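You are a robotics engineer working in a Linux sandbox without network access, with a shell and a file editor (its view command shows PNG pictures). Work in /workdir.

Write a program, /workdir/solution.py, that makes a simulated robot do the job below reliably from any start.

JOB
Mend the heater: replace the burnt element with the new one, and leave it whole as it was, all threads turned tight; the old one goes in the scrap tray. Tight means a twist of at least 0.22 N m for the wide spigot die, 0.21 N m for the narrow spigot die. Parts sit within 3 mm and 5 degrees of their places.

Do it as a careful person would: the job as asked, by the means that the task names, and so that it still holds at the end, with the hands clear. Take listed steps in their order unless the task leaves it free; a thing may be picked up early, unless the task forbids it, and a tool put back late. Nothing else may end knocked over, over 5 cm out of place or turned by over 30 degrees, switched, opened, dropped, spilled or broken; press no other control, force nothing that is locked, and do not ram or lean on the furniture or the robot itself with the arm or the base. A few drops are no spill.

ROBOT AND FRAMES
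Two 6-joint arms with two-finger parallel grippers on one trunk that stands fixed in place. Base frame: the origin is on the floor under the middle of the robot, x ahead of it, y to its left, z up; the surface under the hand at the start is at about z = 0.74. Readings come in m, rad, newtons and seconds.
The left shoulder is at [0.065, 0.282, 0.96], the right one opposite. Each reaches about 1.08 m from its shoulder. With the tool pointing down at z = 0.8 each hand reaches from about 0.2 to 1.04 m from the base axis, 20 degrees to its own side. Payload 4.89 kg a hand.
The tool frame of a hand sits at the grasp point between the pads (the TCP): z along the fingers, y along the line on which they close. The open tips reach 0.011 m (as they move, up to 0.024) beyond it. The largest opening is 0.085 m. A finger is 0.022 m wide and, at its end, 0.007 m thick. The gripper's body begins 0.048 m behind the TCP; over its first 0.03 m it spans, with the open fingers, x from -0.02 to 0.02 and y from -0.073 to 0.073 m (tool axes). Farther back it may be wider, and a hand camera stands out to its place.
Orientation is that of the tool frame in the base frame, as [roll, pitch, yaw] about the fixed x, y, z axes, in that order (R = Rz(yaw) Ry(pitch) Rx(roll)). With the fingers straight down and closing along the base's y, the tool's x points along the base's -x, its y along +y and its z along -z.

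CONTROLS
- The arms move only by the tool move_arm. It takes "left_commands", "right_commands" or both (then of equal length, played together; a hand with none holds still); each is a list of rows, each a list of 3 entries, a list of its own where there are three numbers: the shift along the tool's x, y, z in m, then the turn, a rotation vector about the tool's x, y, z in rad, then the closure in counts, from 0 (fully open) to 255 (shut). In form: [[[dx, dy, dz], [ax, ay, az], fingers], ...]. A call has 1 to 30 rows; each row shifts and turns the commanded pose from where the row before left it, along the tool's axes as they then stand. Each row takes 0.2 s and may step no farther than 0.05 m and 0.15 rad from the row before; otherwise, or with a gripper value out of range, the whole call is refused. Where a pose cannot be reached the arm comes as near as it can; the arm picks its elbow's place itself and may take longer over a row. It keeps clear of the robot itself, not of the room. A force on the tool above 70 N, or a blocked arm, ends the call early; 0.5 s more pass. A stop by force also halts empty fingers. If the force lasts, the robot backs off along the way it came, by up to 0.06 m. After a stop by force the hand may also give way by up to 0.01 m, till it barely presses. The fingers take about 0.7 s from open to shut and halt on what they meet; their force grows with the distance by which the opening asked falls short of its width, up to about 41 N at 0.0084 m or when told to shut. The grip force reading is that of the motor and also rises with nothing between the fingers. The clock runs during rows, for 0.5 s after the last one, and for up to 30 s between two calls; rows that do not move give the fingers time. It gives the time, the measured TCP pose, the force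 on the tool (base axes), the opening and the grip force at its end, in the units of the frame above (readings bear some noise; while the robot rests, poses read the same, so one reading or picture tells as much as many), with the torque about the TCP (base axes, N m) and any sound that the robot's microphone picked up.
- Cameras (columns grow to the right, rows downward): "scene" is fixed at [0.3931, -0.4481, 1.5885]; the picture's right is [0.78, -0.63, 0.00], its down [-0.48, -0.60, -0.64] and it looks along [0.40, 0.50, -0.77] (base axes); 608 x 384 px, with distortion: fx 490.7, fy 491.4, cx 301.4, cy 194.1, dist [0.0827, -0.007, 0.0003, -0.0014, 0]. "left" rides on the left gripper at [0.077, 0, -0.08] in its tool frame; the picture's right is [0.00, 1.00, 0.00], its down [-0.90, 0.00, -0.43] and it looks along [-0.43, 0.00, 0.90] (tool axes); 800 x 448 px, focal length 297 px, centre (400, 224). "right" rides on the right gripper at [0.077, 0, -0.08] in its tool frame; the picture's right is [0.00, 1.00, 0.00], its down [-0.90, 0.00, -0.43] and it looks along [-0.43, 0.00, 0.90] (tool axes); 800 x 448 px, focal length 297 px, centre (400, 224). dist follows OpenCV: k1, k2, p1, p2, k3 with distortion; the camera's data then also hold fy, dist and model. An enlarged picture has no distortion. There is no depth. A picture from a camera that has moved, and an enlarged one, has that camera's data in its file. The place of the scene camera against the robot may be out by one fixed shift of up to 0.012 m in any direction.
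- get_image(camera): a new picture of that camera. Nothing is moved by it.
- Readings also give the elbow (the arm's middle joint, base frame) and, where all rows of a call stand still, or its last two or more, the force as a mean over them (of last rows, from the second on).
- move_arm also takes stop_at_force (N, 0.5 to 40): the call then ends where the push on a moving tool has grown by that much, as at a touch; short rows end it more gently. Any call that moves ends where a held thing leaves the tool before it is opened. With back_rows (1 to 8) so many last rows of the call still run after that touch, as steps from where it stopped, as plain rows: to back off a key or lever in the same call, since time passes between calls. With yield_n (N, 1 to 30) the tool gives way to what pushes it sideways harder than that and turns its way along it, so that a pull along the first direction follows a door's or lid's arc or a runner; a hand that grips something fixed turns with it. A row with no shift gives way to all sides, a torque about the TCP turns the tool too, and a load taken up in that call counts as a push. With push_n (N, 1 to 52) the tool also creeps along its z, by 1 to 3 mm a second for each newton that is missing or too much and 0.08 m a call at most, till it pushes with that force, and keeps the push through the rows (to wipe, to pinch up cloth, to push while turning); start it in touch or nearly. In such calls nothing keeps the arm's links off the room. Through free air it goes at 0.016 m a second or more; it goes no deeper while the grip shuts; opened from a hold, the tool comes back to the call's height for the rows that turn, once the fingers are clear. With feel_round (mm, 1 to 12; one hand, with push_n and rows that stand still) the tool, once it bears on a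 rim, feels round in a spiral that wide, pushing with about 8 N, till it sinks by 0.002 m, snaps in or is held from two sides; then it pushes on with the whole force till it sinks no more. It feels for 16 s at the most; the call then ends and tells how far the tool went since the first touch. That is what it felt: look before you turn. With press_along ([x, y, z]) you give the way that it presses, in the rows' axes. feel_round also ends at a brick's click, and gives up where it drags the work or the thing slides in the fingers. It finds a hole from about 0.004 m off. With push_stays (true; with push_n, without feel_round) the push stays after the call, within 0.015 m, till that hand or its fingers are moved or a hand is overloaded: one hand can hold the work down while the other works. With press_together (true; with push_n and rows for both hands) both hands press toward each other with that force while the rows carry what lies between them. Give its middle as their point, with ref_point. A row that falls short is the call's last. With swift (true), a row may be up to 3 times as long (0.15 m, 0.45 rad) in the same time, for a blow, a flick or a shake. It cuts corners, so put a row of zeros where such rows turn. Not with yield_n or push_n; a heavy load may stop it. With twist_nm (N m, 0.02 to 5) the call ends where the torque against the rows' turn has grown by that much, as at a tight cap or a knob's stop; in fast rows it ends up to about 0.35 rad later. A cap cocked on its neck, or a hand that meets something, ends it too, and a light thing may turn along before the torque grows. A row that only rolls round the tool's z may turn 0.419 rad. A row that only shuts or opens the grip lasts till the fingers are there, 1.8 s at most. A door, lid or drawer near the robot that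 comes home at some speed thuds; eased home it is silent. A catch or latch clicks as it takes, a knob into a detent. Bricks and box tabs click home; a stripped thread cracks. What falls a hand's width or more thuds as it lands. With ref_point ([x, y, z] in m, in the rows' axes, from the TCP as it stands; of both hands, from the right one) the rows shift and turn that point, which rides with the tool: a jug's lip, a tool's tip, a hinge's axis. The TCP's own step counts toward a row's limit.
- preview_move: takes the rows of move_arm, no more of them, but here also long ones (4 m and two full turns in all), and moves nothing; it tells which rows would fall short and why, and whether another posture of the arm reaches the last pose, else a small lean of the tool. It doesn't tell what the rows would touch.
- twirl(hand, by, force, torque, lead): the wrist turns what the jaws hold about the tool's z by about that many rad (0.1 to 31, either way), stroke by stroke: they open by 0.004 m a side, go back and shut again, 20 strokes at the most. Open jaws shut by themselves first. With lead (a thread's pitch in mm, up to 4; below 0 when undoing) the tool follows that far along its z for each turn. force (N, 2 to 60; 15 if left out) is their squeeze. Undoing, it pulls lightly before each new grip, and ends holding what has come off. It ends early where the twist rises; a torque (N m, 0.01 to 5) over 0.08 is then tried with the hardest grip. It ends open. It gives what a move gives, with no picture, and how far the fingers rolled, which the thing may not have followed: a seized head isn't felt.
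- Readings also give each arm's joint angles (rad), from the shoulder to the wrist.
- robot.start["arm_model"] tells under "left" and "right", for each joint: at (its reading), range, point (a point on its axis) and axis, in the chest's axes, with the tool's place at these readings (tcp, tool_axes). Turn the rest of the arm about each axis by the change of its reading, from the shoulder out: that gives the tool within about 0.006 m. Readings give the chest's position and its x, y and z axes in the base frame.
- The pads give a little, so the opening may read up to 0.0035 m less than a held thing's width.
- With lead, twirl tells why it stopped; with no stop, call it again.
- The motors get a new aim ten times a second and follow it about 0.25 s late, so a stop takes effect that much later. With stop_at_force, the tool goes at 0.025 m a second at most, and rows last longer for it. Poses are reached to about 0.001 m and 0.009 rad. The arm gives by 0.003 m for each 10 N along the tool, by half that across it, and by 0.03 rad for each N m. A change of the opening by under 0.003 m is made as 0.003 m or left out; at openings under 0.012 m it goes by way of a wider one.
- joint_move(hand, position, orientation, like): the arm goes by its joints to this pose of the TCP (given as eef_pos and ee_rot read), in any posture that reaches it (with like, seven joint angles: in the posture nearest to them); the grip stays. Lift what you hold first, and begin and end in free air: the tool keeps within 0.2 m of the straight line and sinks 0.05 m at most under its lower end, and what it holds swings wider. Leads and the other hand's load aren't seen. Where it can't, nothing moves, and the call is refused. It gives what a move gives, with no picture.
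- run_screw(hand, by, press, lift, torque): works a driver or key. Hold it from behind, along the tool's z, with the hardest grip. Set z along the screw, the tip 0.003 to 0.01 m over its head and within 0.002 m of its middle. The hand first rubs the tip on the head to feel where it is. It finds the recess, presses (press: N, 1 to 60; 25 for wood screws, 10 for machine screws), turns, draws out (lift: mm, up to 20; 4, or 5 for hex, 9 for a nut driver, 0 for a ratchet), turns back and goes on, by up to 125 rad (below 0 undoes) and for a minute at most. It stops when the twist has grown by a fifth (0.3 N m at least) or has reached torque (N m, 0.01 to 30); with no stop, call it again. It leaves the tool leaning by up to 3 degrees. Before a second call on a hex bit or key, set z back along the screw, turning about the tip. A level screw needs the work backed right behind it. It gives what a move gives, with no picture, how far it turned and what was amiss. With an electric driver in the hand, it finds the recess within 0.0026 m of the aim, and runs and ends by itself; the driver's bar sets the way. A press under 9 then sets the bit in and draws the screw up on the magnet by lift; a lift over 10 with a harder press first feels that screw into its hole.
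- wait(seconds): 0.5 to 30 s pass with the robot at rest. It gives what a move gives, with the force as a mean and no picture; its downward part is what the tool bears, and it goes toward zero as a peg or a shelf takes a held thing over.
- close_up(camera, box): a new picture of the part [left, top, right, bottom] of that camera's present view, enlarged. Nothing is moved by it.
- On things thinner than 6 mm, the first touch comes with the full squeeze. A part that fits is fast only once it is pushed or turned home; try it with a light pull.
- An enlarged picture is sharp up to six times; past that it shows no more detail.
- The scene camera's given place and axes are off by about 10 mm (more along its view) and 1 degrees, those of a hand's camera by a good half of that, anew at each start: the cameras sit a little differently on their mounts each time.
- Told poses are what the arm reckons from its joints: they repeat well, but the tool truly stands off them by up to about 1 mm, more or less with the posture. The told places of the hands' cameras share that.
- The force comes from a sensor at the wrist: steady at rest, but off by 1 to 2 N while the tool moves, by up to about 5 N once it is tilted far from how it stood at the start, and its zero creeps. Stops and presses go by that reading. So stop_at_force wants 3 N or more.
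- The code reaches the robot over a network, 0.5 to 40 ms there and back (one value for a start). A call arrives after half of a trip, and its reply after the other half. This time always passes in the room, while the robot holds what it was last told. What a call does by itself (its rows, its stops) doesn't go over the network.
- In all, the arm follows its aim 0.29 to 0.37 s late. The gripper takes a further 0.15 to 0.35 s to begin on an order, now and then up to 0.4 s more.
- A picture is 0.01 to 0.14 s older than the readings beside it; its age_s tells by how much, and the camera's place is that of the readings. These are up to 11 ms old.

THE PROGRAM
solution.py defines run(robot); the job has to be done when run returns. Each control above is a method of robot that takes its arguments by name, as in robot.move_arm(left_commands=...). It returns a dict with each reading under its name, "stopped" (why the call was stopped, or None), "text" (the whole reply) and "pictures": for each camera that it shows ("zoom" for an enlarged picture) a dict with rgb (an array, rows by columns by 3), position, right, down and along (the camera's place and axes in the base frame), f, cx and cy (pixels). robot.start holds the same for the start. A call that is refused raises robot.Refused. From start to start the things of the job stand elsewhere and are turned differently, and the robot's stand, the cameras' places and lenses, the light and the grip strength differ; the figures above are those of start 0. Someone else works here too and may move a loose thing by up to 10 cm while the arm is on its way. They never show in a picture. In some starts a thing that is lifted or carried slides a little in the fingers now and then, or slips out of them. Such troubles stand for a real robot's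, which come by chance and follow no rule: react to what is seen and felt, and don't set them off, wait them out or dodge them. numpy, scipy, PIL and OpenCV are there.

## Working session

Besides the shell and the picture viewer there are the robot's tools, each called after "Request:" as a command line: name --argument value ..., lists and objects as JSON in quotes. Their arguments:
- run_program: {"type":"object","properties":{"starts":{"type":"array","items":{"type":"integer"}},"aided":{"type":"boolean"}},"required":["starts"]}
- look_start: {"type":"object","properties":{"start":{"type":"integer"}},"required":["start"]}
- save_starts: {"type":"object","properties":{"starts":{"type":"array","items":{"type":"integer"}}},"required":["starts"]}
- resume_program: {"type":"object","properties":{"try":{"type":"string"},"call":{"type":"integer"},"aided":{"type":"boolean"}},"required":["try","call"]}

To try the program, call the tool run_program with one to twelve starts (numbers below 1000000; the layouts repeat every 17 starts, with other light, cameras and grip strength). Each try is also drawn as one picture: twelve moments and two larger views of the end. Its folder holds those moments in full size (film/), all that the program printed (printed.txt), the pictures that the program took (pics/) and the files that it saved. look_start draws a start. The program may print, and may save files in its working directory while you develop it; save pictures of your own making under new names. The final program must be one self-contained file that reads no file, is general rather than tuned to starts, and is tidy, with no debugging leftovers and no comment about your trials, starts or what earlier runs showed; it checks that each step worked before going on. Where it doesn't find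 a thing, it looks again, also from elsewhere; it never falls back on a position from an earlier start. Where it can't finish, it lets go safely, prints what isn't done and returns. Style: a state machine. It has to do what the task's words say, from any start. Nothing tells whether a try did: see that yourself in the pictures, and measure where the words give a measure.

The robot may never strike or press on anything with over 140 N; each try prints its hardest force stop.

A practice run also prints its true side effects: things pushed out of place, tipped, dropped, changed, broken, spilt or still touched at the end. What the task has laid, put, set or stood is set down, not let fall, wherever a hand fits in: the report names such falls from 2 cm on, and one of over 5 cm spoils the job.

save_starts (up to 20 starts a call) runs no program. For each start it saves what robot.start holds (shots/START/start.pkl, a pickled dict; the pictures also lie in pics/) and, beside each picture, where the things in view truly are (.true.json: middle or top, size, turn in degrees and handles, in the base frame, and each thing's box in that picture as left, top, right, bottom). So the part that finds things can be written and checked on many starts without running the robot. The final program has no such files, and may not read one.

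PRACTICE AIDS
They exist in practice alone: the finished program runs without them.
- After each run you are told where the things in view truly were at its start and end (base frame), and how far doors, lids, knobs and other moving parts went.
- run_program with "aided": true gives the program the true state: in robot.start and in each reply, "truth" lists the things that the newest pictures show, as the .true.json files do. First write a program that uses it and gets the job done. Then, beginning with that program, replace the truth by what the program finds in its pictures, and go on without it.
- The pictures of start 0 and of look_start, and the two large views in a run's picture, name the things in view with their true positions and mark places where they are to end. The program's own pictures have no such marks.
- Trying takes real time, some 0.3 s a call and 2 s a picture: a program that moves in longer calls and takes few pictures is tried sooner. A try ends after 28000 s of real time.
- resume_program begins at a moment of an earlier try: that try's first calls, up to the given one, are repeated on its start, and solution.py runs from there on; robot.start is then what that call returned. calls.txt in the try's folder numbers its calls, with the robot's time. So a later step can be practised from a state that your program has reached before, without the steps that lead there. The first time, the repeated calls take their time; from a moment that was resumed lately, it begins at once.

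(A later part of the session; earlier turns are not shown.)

Request:
run_program --starts '[412,413,414,415,416,417,418,419,420,421,422,423]'

```text
start 412: the program ran to its end; ended at 876 s after 563 calls; force stops 0; side effects: none; picture: runs/047_start412/film.png
truly, at the start (base frame, m): element middle [0.883, -0.26, 0.76], turned 36.0 degrees; flat plate half middle [0.734, 0.063, 0.799], turned -90.0 degrees; perforated heat shield middle [0.734, -0.028, 0.799], turned -90.0 degrees; wide spigot die middle [0.734, 0.04, 0.819], turned -90.0 degrees; narrow spigot die middle [0.734, 0.106, 0.819], turned -90.0 degrees; burnt element middle [0.734, 0.048, 0.796], turned -90.0 degrees; scrap top [0.649, -0.203, 0.754], turned -90.0 degrees; scrap tray middle [0.649, -0.203, 0.762], turned -90.0 degrees; grooved plate half middle [0.734, 0.041, 0.797], turned -90.0 degrees; rework kit board middle [0.744, 0.042, 0.765], turned -90.0 degrees
truly, at the end (base frame, m): element middle [0.734, 0.048, 0.796], turned -91.0 degrees; flat plate half middle [0.734, 0.064, 0.799], turned -91.0 degrees; perforated heat shield middle [0.733, -0.028, 0.799], turned -91.0 degrees; wide spigot die middle [0.734, 0.04, 0.819], turned 155.0 degrees; narrow spigot die middle [0.735, 0.106, 0.819], turned 155.0 degrees; burnt element middle [0.65, -0.203, 0.764], turned -90.0 degrees; scrap top [0.649, -0.203, 0.754], turned -90.0 degrees; scrap tray middle [0.649, -0.203, 0.762], turned -90.0 degrees
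The heater is mended.

start 413: the program ran to its end; ended at 924 s after 580 calls; force stops 0; side effects: none; picture: runs/047_start413/film.png
truly, at the start (base frame, m): element middle [0.77, -0.255, 0.76], turned 62.0 degrees; flat plate half middle [0.734, 0.063, 0.799], turned -90.0 degrees; perforated heat shield middle [0.734, -0.028, 0.799], turned -90.0 degrees; wide spigot die middle [0.734, 0.04, 0.819], turned -90.0 degrees; narrow spigot die middle [0.734, 0.106, 0.819], turned -90.0 degrees; scrap top [0.649, -0.203, 0.754], turned -90.0 degrees; grooved plate half middle [0.734, 0.041, 0.797], turned -90.0 degrees; scrap tray middle [0.649, -0.203, 0.762], turned -90.0 degrees; rework kit board middle [0.744, 0.042, 0.765], turned -90.0 degrees
truly, at the end (base frame, m): element middle [0.734, 0.048, 0.796], turned -91.0 degrees; flat plate half middle [0.734, 0.064, 0.799], turned -91.0 degrees; perforated heat shield middle [0.733, -0.027, 0.799], turned -91.0 degrees; wide spigot die middle [0.734, 0.041, 0.819], turned 152.0 degrees; narrow spigot die middle [0.735, 0.107, 0.819], turned 154.0 degrees; burnt element middle [0.649, -0.202, 0.764], turned -90.0 degrees; scrap top [0.649, -0.203, 0.754], turned -90.0 degrees; scrap tray middle [0.649, -0.203, 0.762], turned -90.0 degrees
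The heater is mended.

start 414: the program ran to its end; ended at 883 s after 581 calls; force stops 0; side effects: none; picture: runs/047_start414/film.png
truly, at the start (base frame, m): element middle [0.87, -0.224, 0.76], turned -179.0 degrees; flat plate half middle [0.684, 0.063, 0.799], turned -90.0 degrees; perforated heat shield middle [0.684, -0.028, 0.799], turned -90.0 degrees; wide spigot die middle [0.684, 0.04, 0.819], turned -90.0 degrees; narrow spigot die middle [0.684, 0.106, 0.819], turned -90.0 degrees; burnt element middle [0.684, 0.047, 0.796], turned -90.0 degrees; scrap top [0.697, -0.215, 0.754], turned -108.0 degrees; grooved plate half middle [0.684, 0.041, 0.797], turned -90.0 degrees; rework kit board middle [0.694, 0.042, 0.765], turned -90.0 degrees; scrap tray middle [0.697, -0.215, 0.762], turned -108.0 degrees; rework kit leaflet middle [0.964, 0.042, 0.873], turned -90.0 degrees
truly, at the end (base frame, m): element middle [0.684, 0.048, 0.796], turned -91.0 degrees; flat plate half middle [0.684, 0.063, 0.799], turned -91.0 degrees; perforated heat shield middle [0.683, -0.028, 0.799], turned -91.0 degrees; wide spigot die middle [0.684, 0.04, 0.819], turned 156.0 degrees; narrow spigot die middle [0.685, 0.106, 0.819], turned 156.0 degrees; burnt element middle [0.697, -0.215, 0.764], turned -108.0 degrees; scrap top [0.697, -0.215, 0.754], turned -108.0 degrees; scrap tray middle [0.697, -0.215, 0.762], turned -108.0 degrees; grooved plate half middle [0.684, 0.041, 0.797], turned -91.0 degrees
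The heater is mended.

start 415: the program ran to its end; ended at 919 s after 593 calls; force stops 0; side effects: none; picture: runs/047_start415/film.png
truly, at the start (base frame, m): element middle [0.787, -0.269, 0.76], turned 53.0 degrees; flat plate half middle [0.684, 0.063, 0.799], turned -90.0 degrees; perforated heat shield middle [0.684, -0.028, 0.799], turned -90.0 degrees; wide spigot die middle [0.684, 0.04, 0.819], turned -90.0 degrees; narrow spigot die middle [0.684, 0.106, 0.819], turned -90.0 degrees; burnt element middle [0.684, 0.047, 0.796], turned -90.0 degrees; scrap top [0.599, -0.203, 0.754], turned -90.0 degrees; scrap tray middle [0.599, -0.203, 0.762], turned -90.0 degrees; grooved plate half middle [0.684, 0.041, 0.797], turned -90.0 degrees; rework kit board middle [0.694, 0.042, 0.765], turned -90.0 degrees
truly, at the end (base frame, m): element middle [0.684, 0.048, 0.796], turned -91.0 degrees; flat plate half middle [0.684, 0.064, 0.799], turned -91.0 degrees; perforated heat shield middle [0.682, -0.028, 0.799], turned -91.0 degrees; wide spigot die middle [0.684, 0.04, 0.819], turned 158.0 degrees; narrow spigot die middle [0.685, 0.106, 0.819], turned 155.0 degrees; burnt element middle [0.599, -0.203, 0.764], turned -90.0 degrees; scrap top [0.599, -0.203, 0.754], turned -90.0 degrees; scrap tray middle [0.599, -0.203, 0.762], turned -90.0 degrees; grooved plate half middle [0.684, 0.041, 0.797], turned -91.0 degrees
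The heater is mended.

start 416: the program ran to its end; ended at 1086 s after 661 calls; force stops 0; side effects: none; picture: runs/047_start416/film.png
truly, at the start (base frame, m): element middle [0.869, -0.188, 0.76], turned -115.0 degrees; flat plate half middle [0.784, 0.063, 0.799], turned -90.0 degrees; perforated heat shield middle [0.784, -0.028, 0.799], turned -90.0 degrees; wide spigot die middle [0.784, 0.04, 0.819], turned -90.0 degrees; narrow spigot die middle [0.784, 0.106, 0.819], turned -90.0 degrees; scrap top [0.699, -0.203, 0.754], turned -90.0 degrees; scrap tray middle [0.699, -0.203, 0.762], turned -90.0 degrees; grooved plate half middle [0.784, 0.041, 0.797], turned -90.0 degrees; rework kit board middle [0.794, 0.042, 0.765], turned -90.0 degrees
truly, at the end (base frame, m): element middle [0.784, 0.048, 0.796], turned -91.0 degrees; flat plate half middle [0.784, 0.063, 0.799], turned -91.0 degrees; perforated heat shield middle [0.783, -0.028, 0.799], turned -90.0 degrees; wide spigot die middle [0.784, 0.04, 0.819], turned 142.0 degrees; narrow spigot die middle [0.785, 0.106, 0.819], turned 157.0 degrees; burnt element middle [0.701, -0.202, 0.764], turned -91.0 degrees; scrap top [0.699, -0.203, 0.754], turned -90.0 degrees; scrap tray middle [0.699, -0.203, 0.762], turned -90.0 degrees
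LIFT: the heat shield has slipped out of the fingers
TAKE: the new element is not before the fingers
The heater is mended.

start 417: the program ran to its end; ended at 912 s after 580 calls; force stops 0; side effects: none; picture: runs/047_start417/film.png
truly, at the start (base frame, m): element middle [0.856, -0.203, 0.76], turned -17.0 degrees; flat plate half middle [0.784, 0.063, 0.799], turned -90.0 degrees; perforated heat shield middle [0.784, -0.028, 0.799], turned -90.0 degrees; wide spigot die middle [0.784, 0.04, 0.819], turned -90.0 degrees; narrow spigot die middle [0.784, 0.106, 0.819], turned -90.0 degrees; scrap top [0.699, -0.203, 0.754], turned -90.0 degrees; scrap tray middle [0.699, -0.203, 0.762], turned -90.0 degrees; grooved plate half middle [0.784, 0.041, 0.797], turned -90.0 degrees; rework kit board middle [0.794, 0.042, 0.765], turned -90.0 degrees
truly, at the end (base frame, m): element middle [0.784, 0.047, 0.796], turned -91.0 degrees; flat plate half middle [0.783, 0.063, 0.799], turned -91.0 degrees; perforated heat shield middle [0.782, -0.028, 0.799], turned -90.0 degrees; wide spigot die middle [0.783, 0.04, 0.819], turned 155.0 degrees; narrow spigot die middle [0.785, 0.106, 0.819], turned 136.0 degrees; burnt element middle [0.7, -0.202, 0.764], turned -90.0 degrees; scrap top [0.699, -0.203, 0.754], turned -90.0 degrees; scrap tray middle [0.699, -0.203, 0.762], turned -90.0 degrees
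The heater is mended.

start 418: the program ran to its end; ended at 932 s after 582 calls; force stops 0; side effects: none; picture: runs/047_start418/film.png
truly, at the start (base frame, m): element middle [0.994, -0.244, 0.757], turned 159.0 degrees; flat plate half middle [0.784, 0.063, 0.799], turned -90.0 degrees; perforated heat shield middle [0.784, -0.028, 0.799], turned -90.0 degrees; wide spigot die middle [0.784, 0.04, 0.819], turned -90.0 degrees; narrow spigot die middle [0.784, 0.106, 0.819], turned -90.0 degrees; scrap top [0.699, -0.203, 0.754], turned -90.0 degrees; scrap tray middle [0.699, -0.203, 0.762], turned -90.0 degrees; grooved plate half middle [0.784, 0.041, 0.797], turned -90.0 degrees; rework kit board middle [0.794, 0.042, 0.765], turned -90.0 degrees
truly, at the end (base frame, m): element middle [0.783, 0.048, 0.796], turned -91.0 degrees; flat plate half middle [0.784, 0.064, 0.799], turned -91.0 degrees; perforated heat shield middle [0.782, -0.028, 0.799], turned -91.0 degrees; wide spigot die middle [0.784, 0.04, 0.819], turned 154.0 degrees; narrow spigot die middle [0.785, 0.106, 0.819], turned 156.0 degrees; burnt element middle [0.7, -0.202, 0.764], turned -90.0 degrees; scrap top [0.699, -0.203, 0.754], turned -90.0 degrees; scrap tray middle [0.699, -0.203, 0.762], turned -90.0 degrees
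The heater is mended.

start 419: the program ran to its end; ended at 931 s after 581 calls; force stops 0; side effects: none; picture: runs/047_start419/film.png
truly, at the start (base frame, m): element middle [0.791, -0.266, 0.76], turned -47.0 degrees; flat plate half middle [0.734, 0.013, 0.799], turned -90.0 degrees; perforated heat shield middle [0.734, -0.078, 0.799], turned -90.0 degrees; wide spigot die middle [0.734, -0.01, 0.819], turned -90.0 degrees; narrow spigot die middle [0.734, 0.056, 0.819], turned -90.0 degrees; burnt element middle [0.734, -0.002, 0.796], turned -90.0 degrees; scrap top [0.649, -0.253, 0.754], turned -90.0 degrees; scrap tray middle [0.649, -0.253, 0.762], turned -90.0 degrees; grooved plate half middle [0.734, -0.009, 0.797], turned -90.0 degrees; rework kit board middle [0.744, -0.008, 0.765], turned -90.0 degrees
truly, at the end (base frame, m): element middle [0.734, -0.002, 0.796], turned -91.0 degrees; flat plate half middle [0.734, 0.014, 0.799], turned -91.0 degrees; perforated heat shield middle [0.733, -0.077, 0.799], turned -91.0 degrees; wide spigot die middle [0.734, -0.009, 0.819], turned 160.0 degrees; narrow spigot die middle [0.735, 0.057, 0.819], turned 154.0 degrees; burnt element middle [0.649, -0.252, 0.764], turned -90.0 degrees; scrap top [0.649, -0.253, 0.754], turned -90.0 degrees; scrap tray middle [0.649, -0.253, 0.762], turned -90.0 degrees
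The heater is mended.

start 420: the program ran to its end; ended at 923 s after 585 calls; force stops 0; side effects: none; picture: runs/047_start420/film.png
truly, at the start (base frame, m): element middle [0.91, -0.18, 0.76], turned -77.0 degrees; flat plate half middle [0.884, 0.063, 0.799], turned -90.0 degrees; perforated heat shield middle [0.884, -0.028, 0.799], turned -90.0 degrees; wide spigot die middle [0.884, 0.04, 0.819], turned -90.0 degrees; narrow spigot die middle [0.884, 0.106, 0.819], turned -90.0 degrees; scrap top [0.799, -0.203, 0.754], turned -90.0 degrees
truly, at the end (base frame, m): element middle [0.884, 0.047, 0.796], turned -91.0 degrees; flat plate half middle [0.884, 0.063, 0.799], turned -91.0 degrees; perforated heat shield middle [0.882, -0.028, 0.799], turned -90.0 degrees; wide spigot die middle [0.884, 0.04, 0.819], turned 158.0 degrees; narrow spigot die middle [0.885, 0.106, 0.819], turned 154.0 degrees; burnt element middle [0.801, -0.203, 0.764], turned -90.0 degrees; scrap top [0.799, -0.203, 0.754], turned -90.0 degrees; scrap tray middle [0.799, -0.203, 0.762], turned -90.0 degrees
The heater is mended.

start 421: the program ran to its end; ended at 898 s after 575 calls; force stops 0; side effects: none; picture: runs/047_start421/film.png
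truly, at the start (base frame, m): element middle [0.775, -0.26, 0.76], turned -95.0 degrees; flat plate half middle [0.684, -0.037, 0.799], turned -90.0 degrees; perforated heat shield middle [0.684, -0.128, 0.799], turned -90.0 degrees; wide spigot die middle [0.684, -0.06, 0.819], turned -90.0 degrees; narrow spigot die middle [0.684, 0.006, 0.819], turned -90.0 degrees; scrap top [0.599, -0.303, 0.754], turned -90.0 degrees; scrap tray middle [0.599, -0.303, 0.762], turned -90.0 degrees; grooved plate half middle [0.684, -0.059, 0.797], turned -90.0 degrees; rework kit board middle [0.694, -0.058, 0.765], turned -90.0 degrees
truly, at the end (base frame, m): element middle [0.684, -0.053, 0.796], turned -91.0 degrees; flat plate half middle [0.684, -0.038, 0.799], turned -91.0 degrees; perforated heat shield middle [0.682, -0.128, 0.799], turned -91.0 degrees; wide spigot die middle [0.684, -0.06, 0.819], turned 154.0 degrees; narrow spigot die middle [0.685, 0.006, 0.819], turned 156.0 degrees; burnt element middle [0.6, -0.302, 0.764], turned -90.0 degrees; scrap top [0.599, -0.303, 0.754], turned -90.0 degrees; scrap tray middle [0.599, -0.303, 0.762], turned -90.0 degrees; grooved plate half middle [0.684, -0.059, 0.797], turned -91.0 degrees; bolt tub middle [0.674, 0.644, 0.755], turned -90.0 degrees; rework kit board middle [0.694, -0.058, 0.765], turned -90.0 degrees
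The heater is mended.

start 422: the program ran to its end; ended at 924 s after 581 calls; force stops 0; side effects: none; picture: runs/047_start422/film.png
truly, at the start (base frame, m): element middle [0.908, -0.249, 0.76], turned 164.0 degrees; flat plate half middle [0.734, 0.063, 0.799], turned -90.0 degrees; perforated heat shield middle [0.734, -0.028, 0.799], turned -90.0 degrees; wide spigot die middle [0.734, 0.04, 0.819], turned -90.0 degrees; narrow spigot die middle [0.734, 0.106, 0.819], turned -90.0 degrees; scrap top [0.639, 0.058, 0.754], turned 98.0 degrees; scrap tray middle [0.639, 0.058, 0.762], turned 98.0 degrees; grooved plate half middle [0.734, 0.041, 0.797], turned -90.0 degrees; rework kit board middle [0.744, 0.042, 0.765], turned -90.0 degrees
truly, at the end (base frame, m): element middle [0.733, 0.048, 0.796], turned -91.0 degrees; flat plate half middle [0.734, 0.062, 0.799], turned -91.0 degrees; perforated heat shield middle [0.733, -0.028, 0.799], turned -91.0 degrees; wide spigot die middle [0.734, 0.04, 0.819], turned 153.0 degrees; narrow spigot die middle [0.735, 0.106, 0.819], turned 157.0 degrees; burnt element middle [0.64, 0.058, 0.764], turned -82.0 degrees; scrap top [0.639, 0.058, 0.754], turned 98.0 degrees; scrap tray middle [0.639, 0.058, 0.762], turned 98.0 degrees
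The heater is mended.

start 423: the program ran to its end; ended at 920 s after 593 calls; force stops 0; side effects: none; picture: runs/047_start423/film.png
truly, at the start (base frame, m): element middle [0.701, -0.262, 0.76], turned 78.0 degrees; flat plate half middle [0.634, 0.013, 0.799], turned -90.0 degrees; perforated heat shield middle [0.634, -0.078, 0.799], turned -90.0 degrees; wide spigot die middle [0.634, -0.01, 0.819], turned -90.0 degrees; narrow spigot die middle [0.634, 0.056, 0.819], turned -90.0 degrees; burnt element middle [0.634, -0.002, 0.796], turned -90.0 degrees; scrap top [0.549, -0.253, 0.754], turned -90.0 degrees; grooved plate half middle [0.634, -0.009, 0.797], turned -90.0 degrees; rework kit board middle [0.644, -0.008, 0.765], turned -90.0 degrees; scrap tray middle [0.549, -0.253, 0.762], turned -90.0 degrees; rework kit leaflet middle [0.914, -0.008, 0.873], turned -90.0 degrees
truly, at the end (base frame, m): element middle [0.634, -0.002, 0.796], turned -91.0 degrees; flat plate half middle [0.634, 0.014, 0.799], turned -91.0 degrees; perforated heat shield middle [0.633, -0.077, 0.799], turned -91.0 degrees; wide spigot die middle [0.634, -0.009, 0.819], turned 156.0 degrees; narrow spigot die middle [0.635, 0.057, 0.819], turned 159.0 degrees; burnt element middle [0.551, -0.252, 0.764], turned -90.0 degrees; scrap top [0.549, -0.253, 0.754], turned -90.0 degrees; scrap tray middle [0.549, -0.253, 0.762], turned -90.0 degrees; grooved plate half middle [0.634, -0.008, 0.797], turned -91.0 degrees
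TAKE: the new element is not before the fingers
The heater is mended.
```

```bash
cd /workdir && cmp solution.py dev/final_b.py && echo same && wc -l solution.py && python3 -m py_compile solution.py && grep -nE "open\(|truth|imwrite|\.save\(|pickle|DEV|np\.load" solution.py | head -20; ls -d runs/047_*; ls runs/047_start416; cat runs/047_start416/printed.txt | tail -40
```

```text
same
2171 solution.py
runs/047_start412
runs/047_start413
runs/047_start414
runs/047_start415
runs/047_start416
runs/047_start417
runs/047_start418
runs/047_start419
runs/047_start420
runs/047_start421
runs/047_start422
runs/047_start423
calls.txt
film
film.png
pics
printed.txt
solution.py
LIFT: the heat shield has slipped out of the fingers
TAKE: the new element is not before the fingers
The heater is mended.
```

View /workdir/runs/047_start416/film.png

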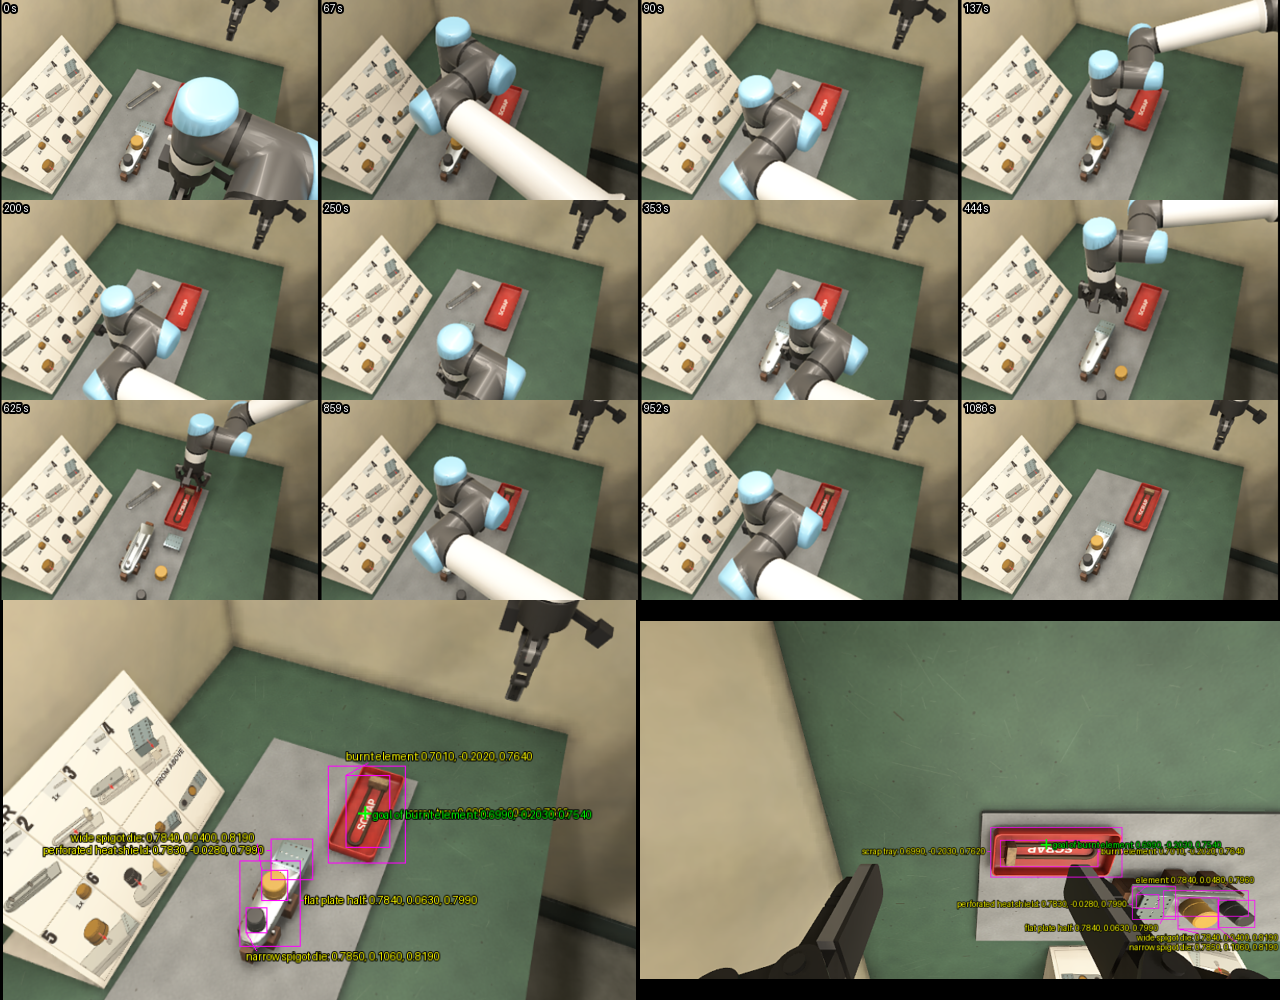

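```bash
cd /workdir && for d in runs/047_start*; do cmp -s solution.py $d/solution.py && s=same || s=DIFFERENT; echo "$d [$s]: $(tr '\n' '|' < $d/printed.txt)"; done; grep -nE "^(import|from) " solution.py; grep -niE "trial|start [0-9]|earlier run|debug|TODO" solution.py
```

```text
runs/047_start412 [same]: The heater is mended.|
runs/047_start413 [same]: The heater is mended.|
runs/047_start414 [same]: The heater is mended.|
runs/047_start415 [same]: The heater is mended.|
runs/047_start416 [same]: LIFT: the heat shield has slipped out of the fingers|TAKE: the new element is not before the fingers|The heater is mended.|
runs/047_start417 [same]: The heater is mended.|
runs/047_start418 [same]: The heater is mended.|
runs/047_start419 [same]: The heater is mended.|
runs/047_start420 [same]: The heater is mended.|
runs/047_start421 [same]: The heater is mended.|
runs/047_start422 [same]: The heater is mended.|
runs/047_start423 [same]: TAKE: the new element is not before the fingers|The heater is mended.|
1:import collections
2:import contextlib
3:import copy
4:import enum
5:import functools
6:import itertools
7:import math
9:import cv2
10:import numpy as np
11:from scipy.optimize import least_squares
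12:from scipy.spatial.transform import Rotation
```

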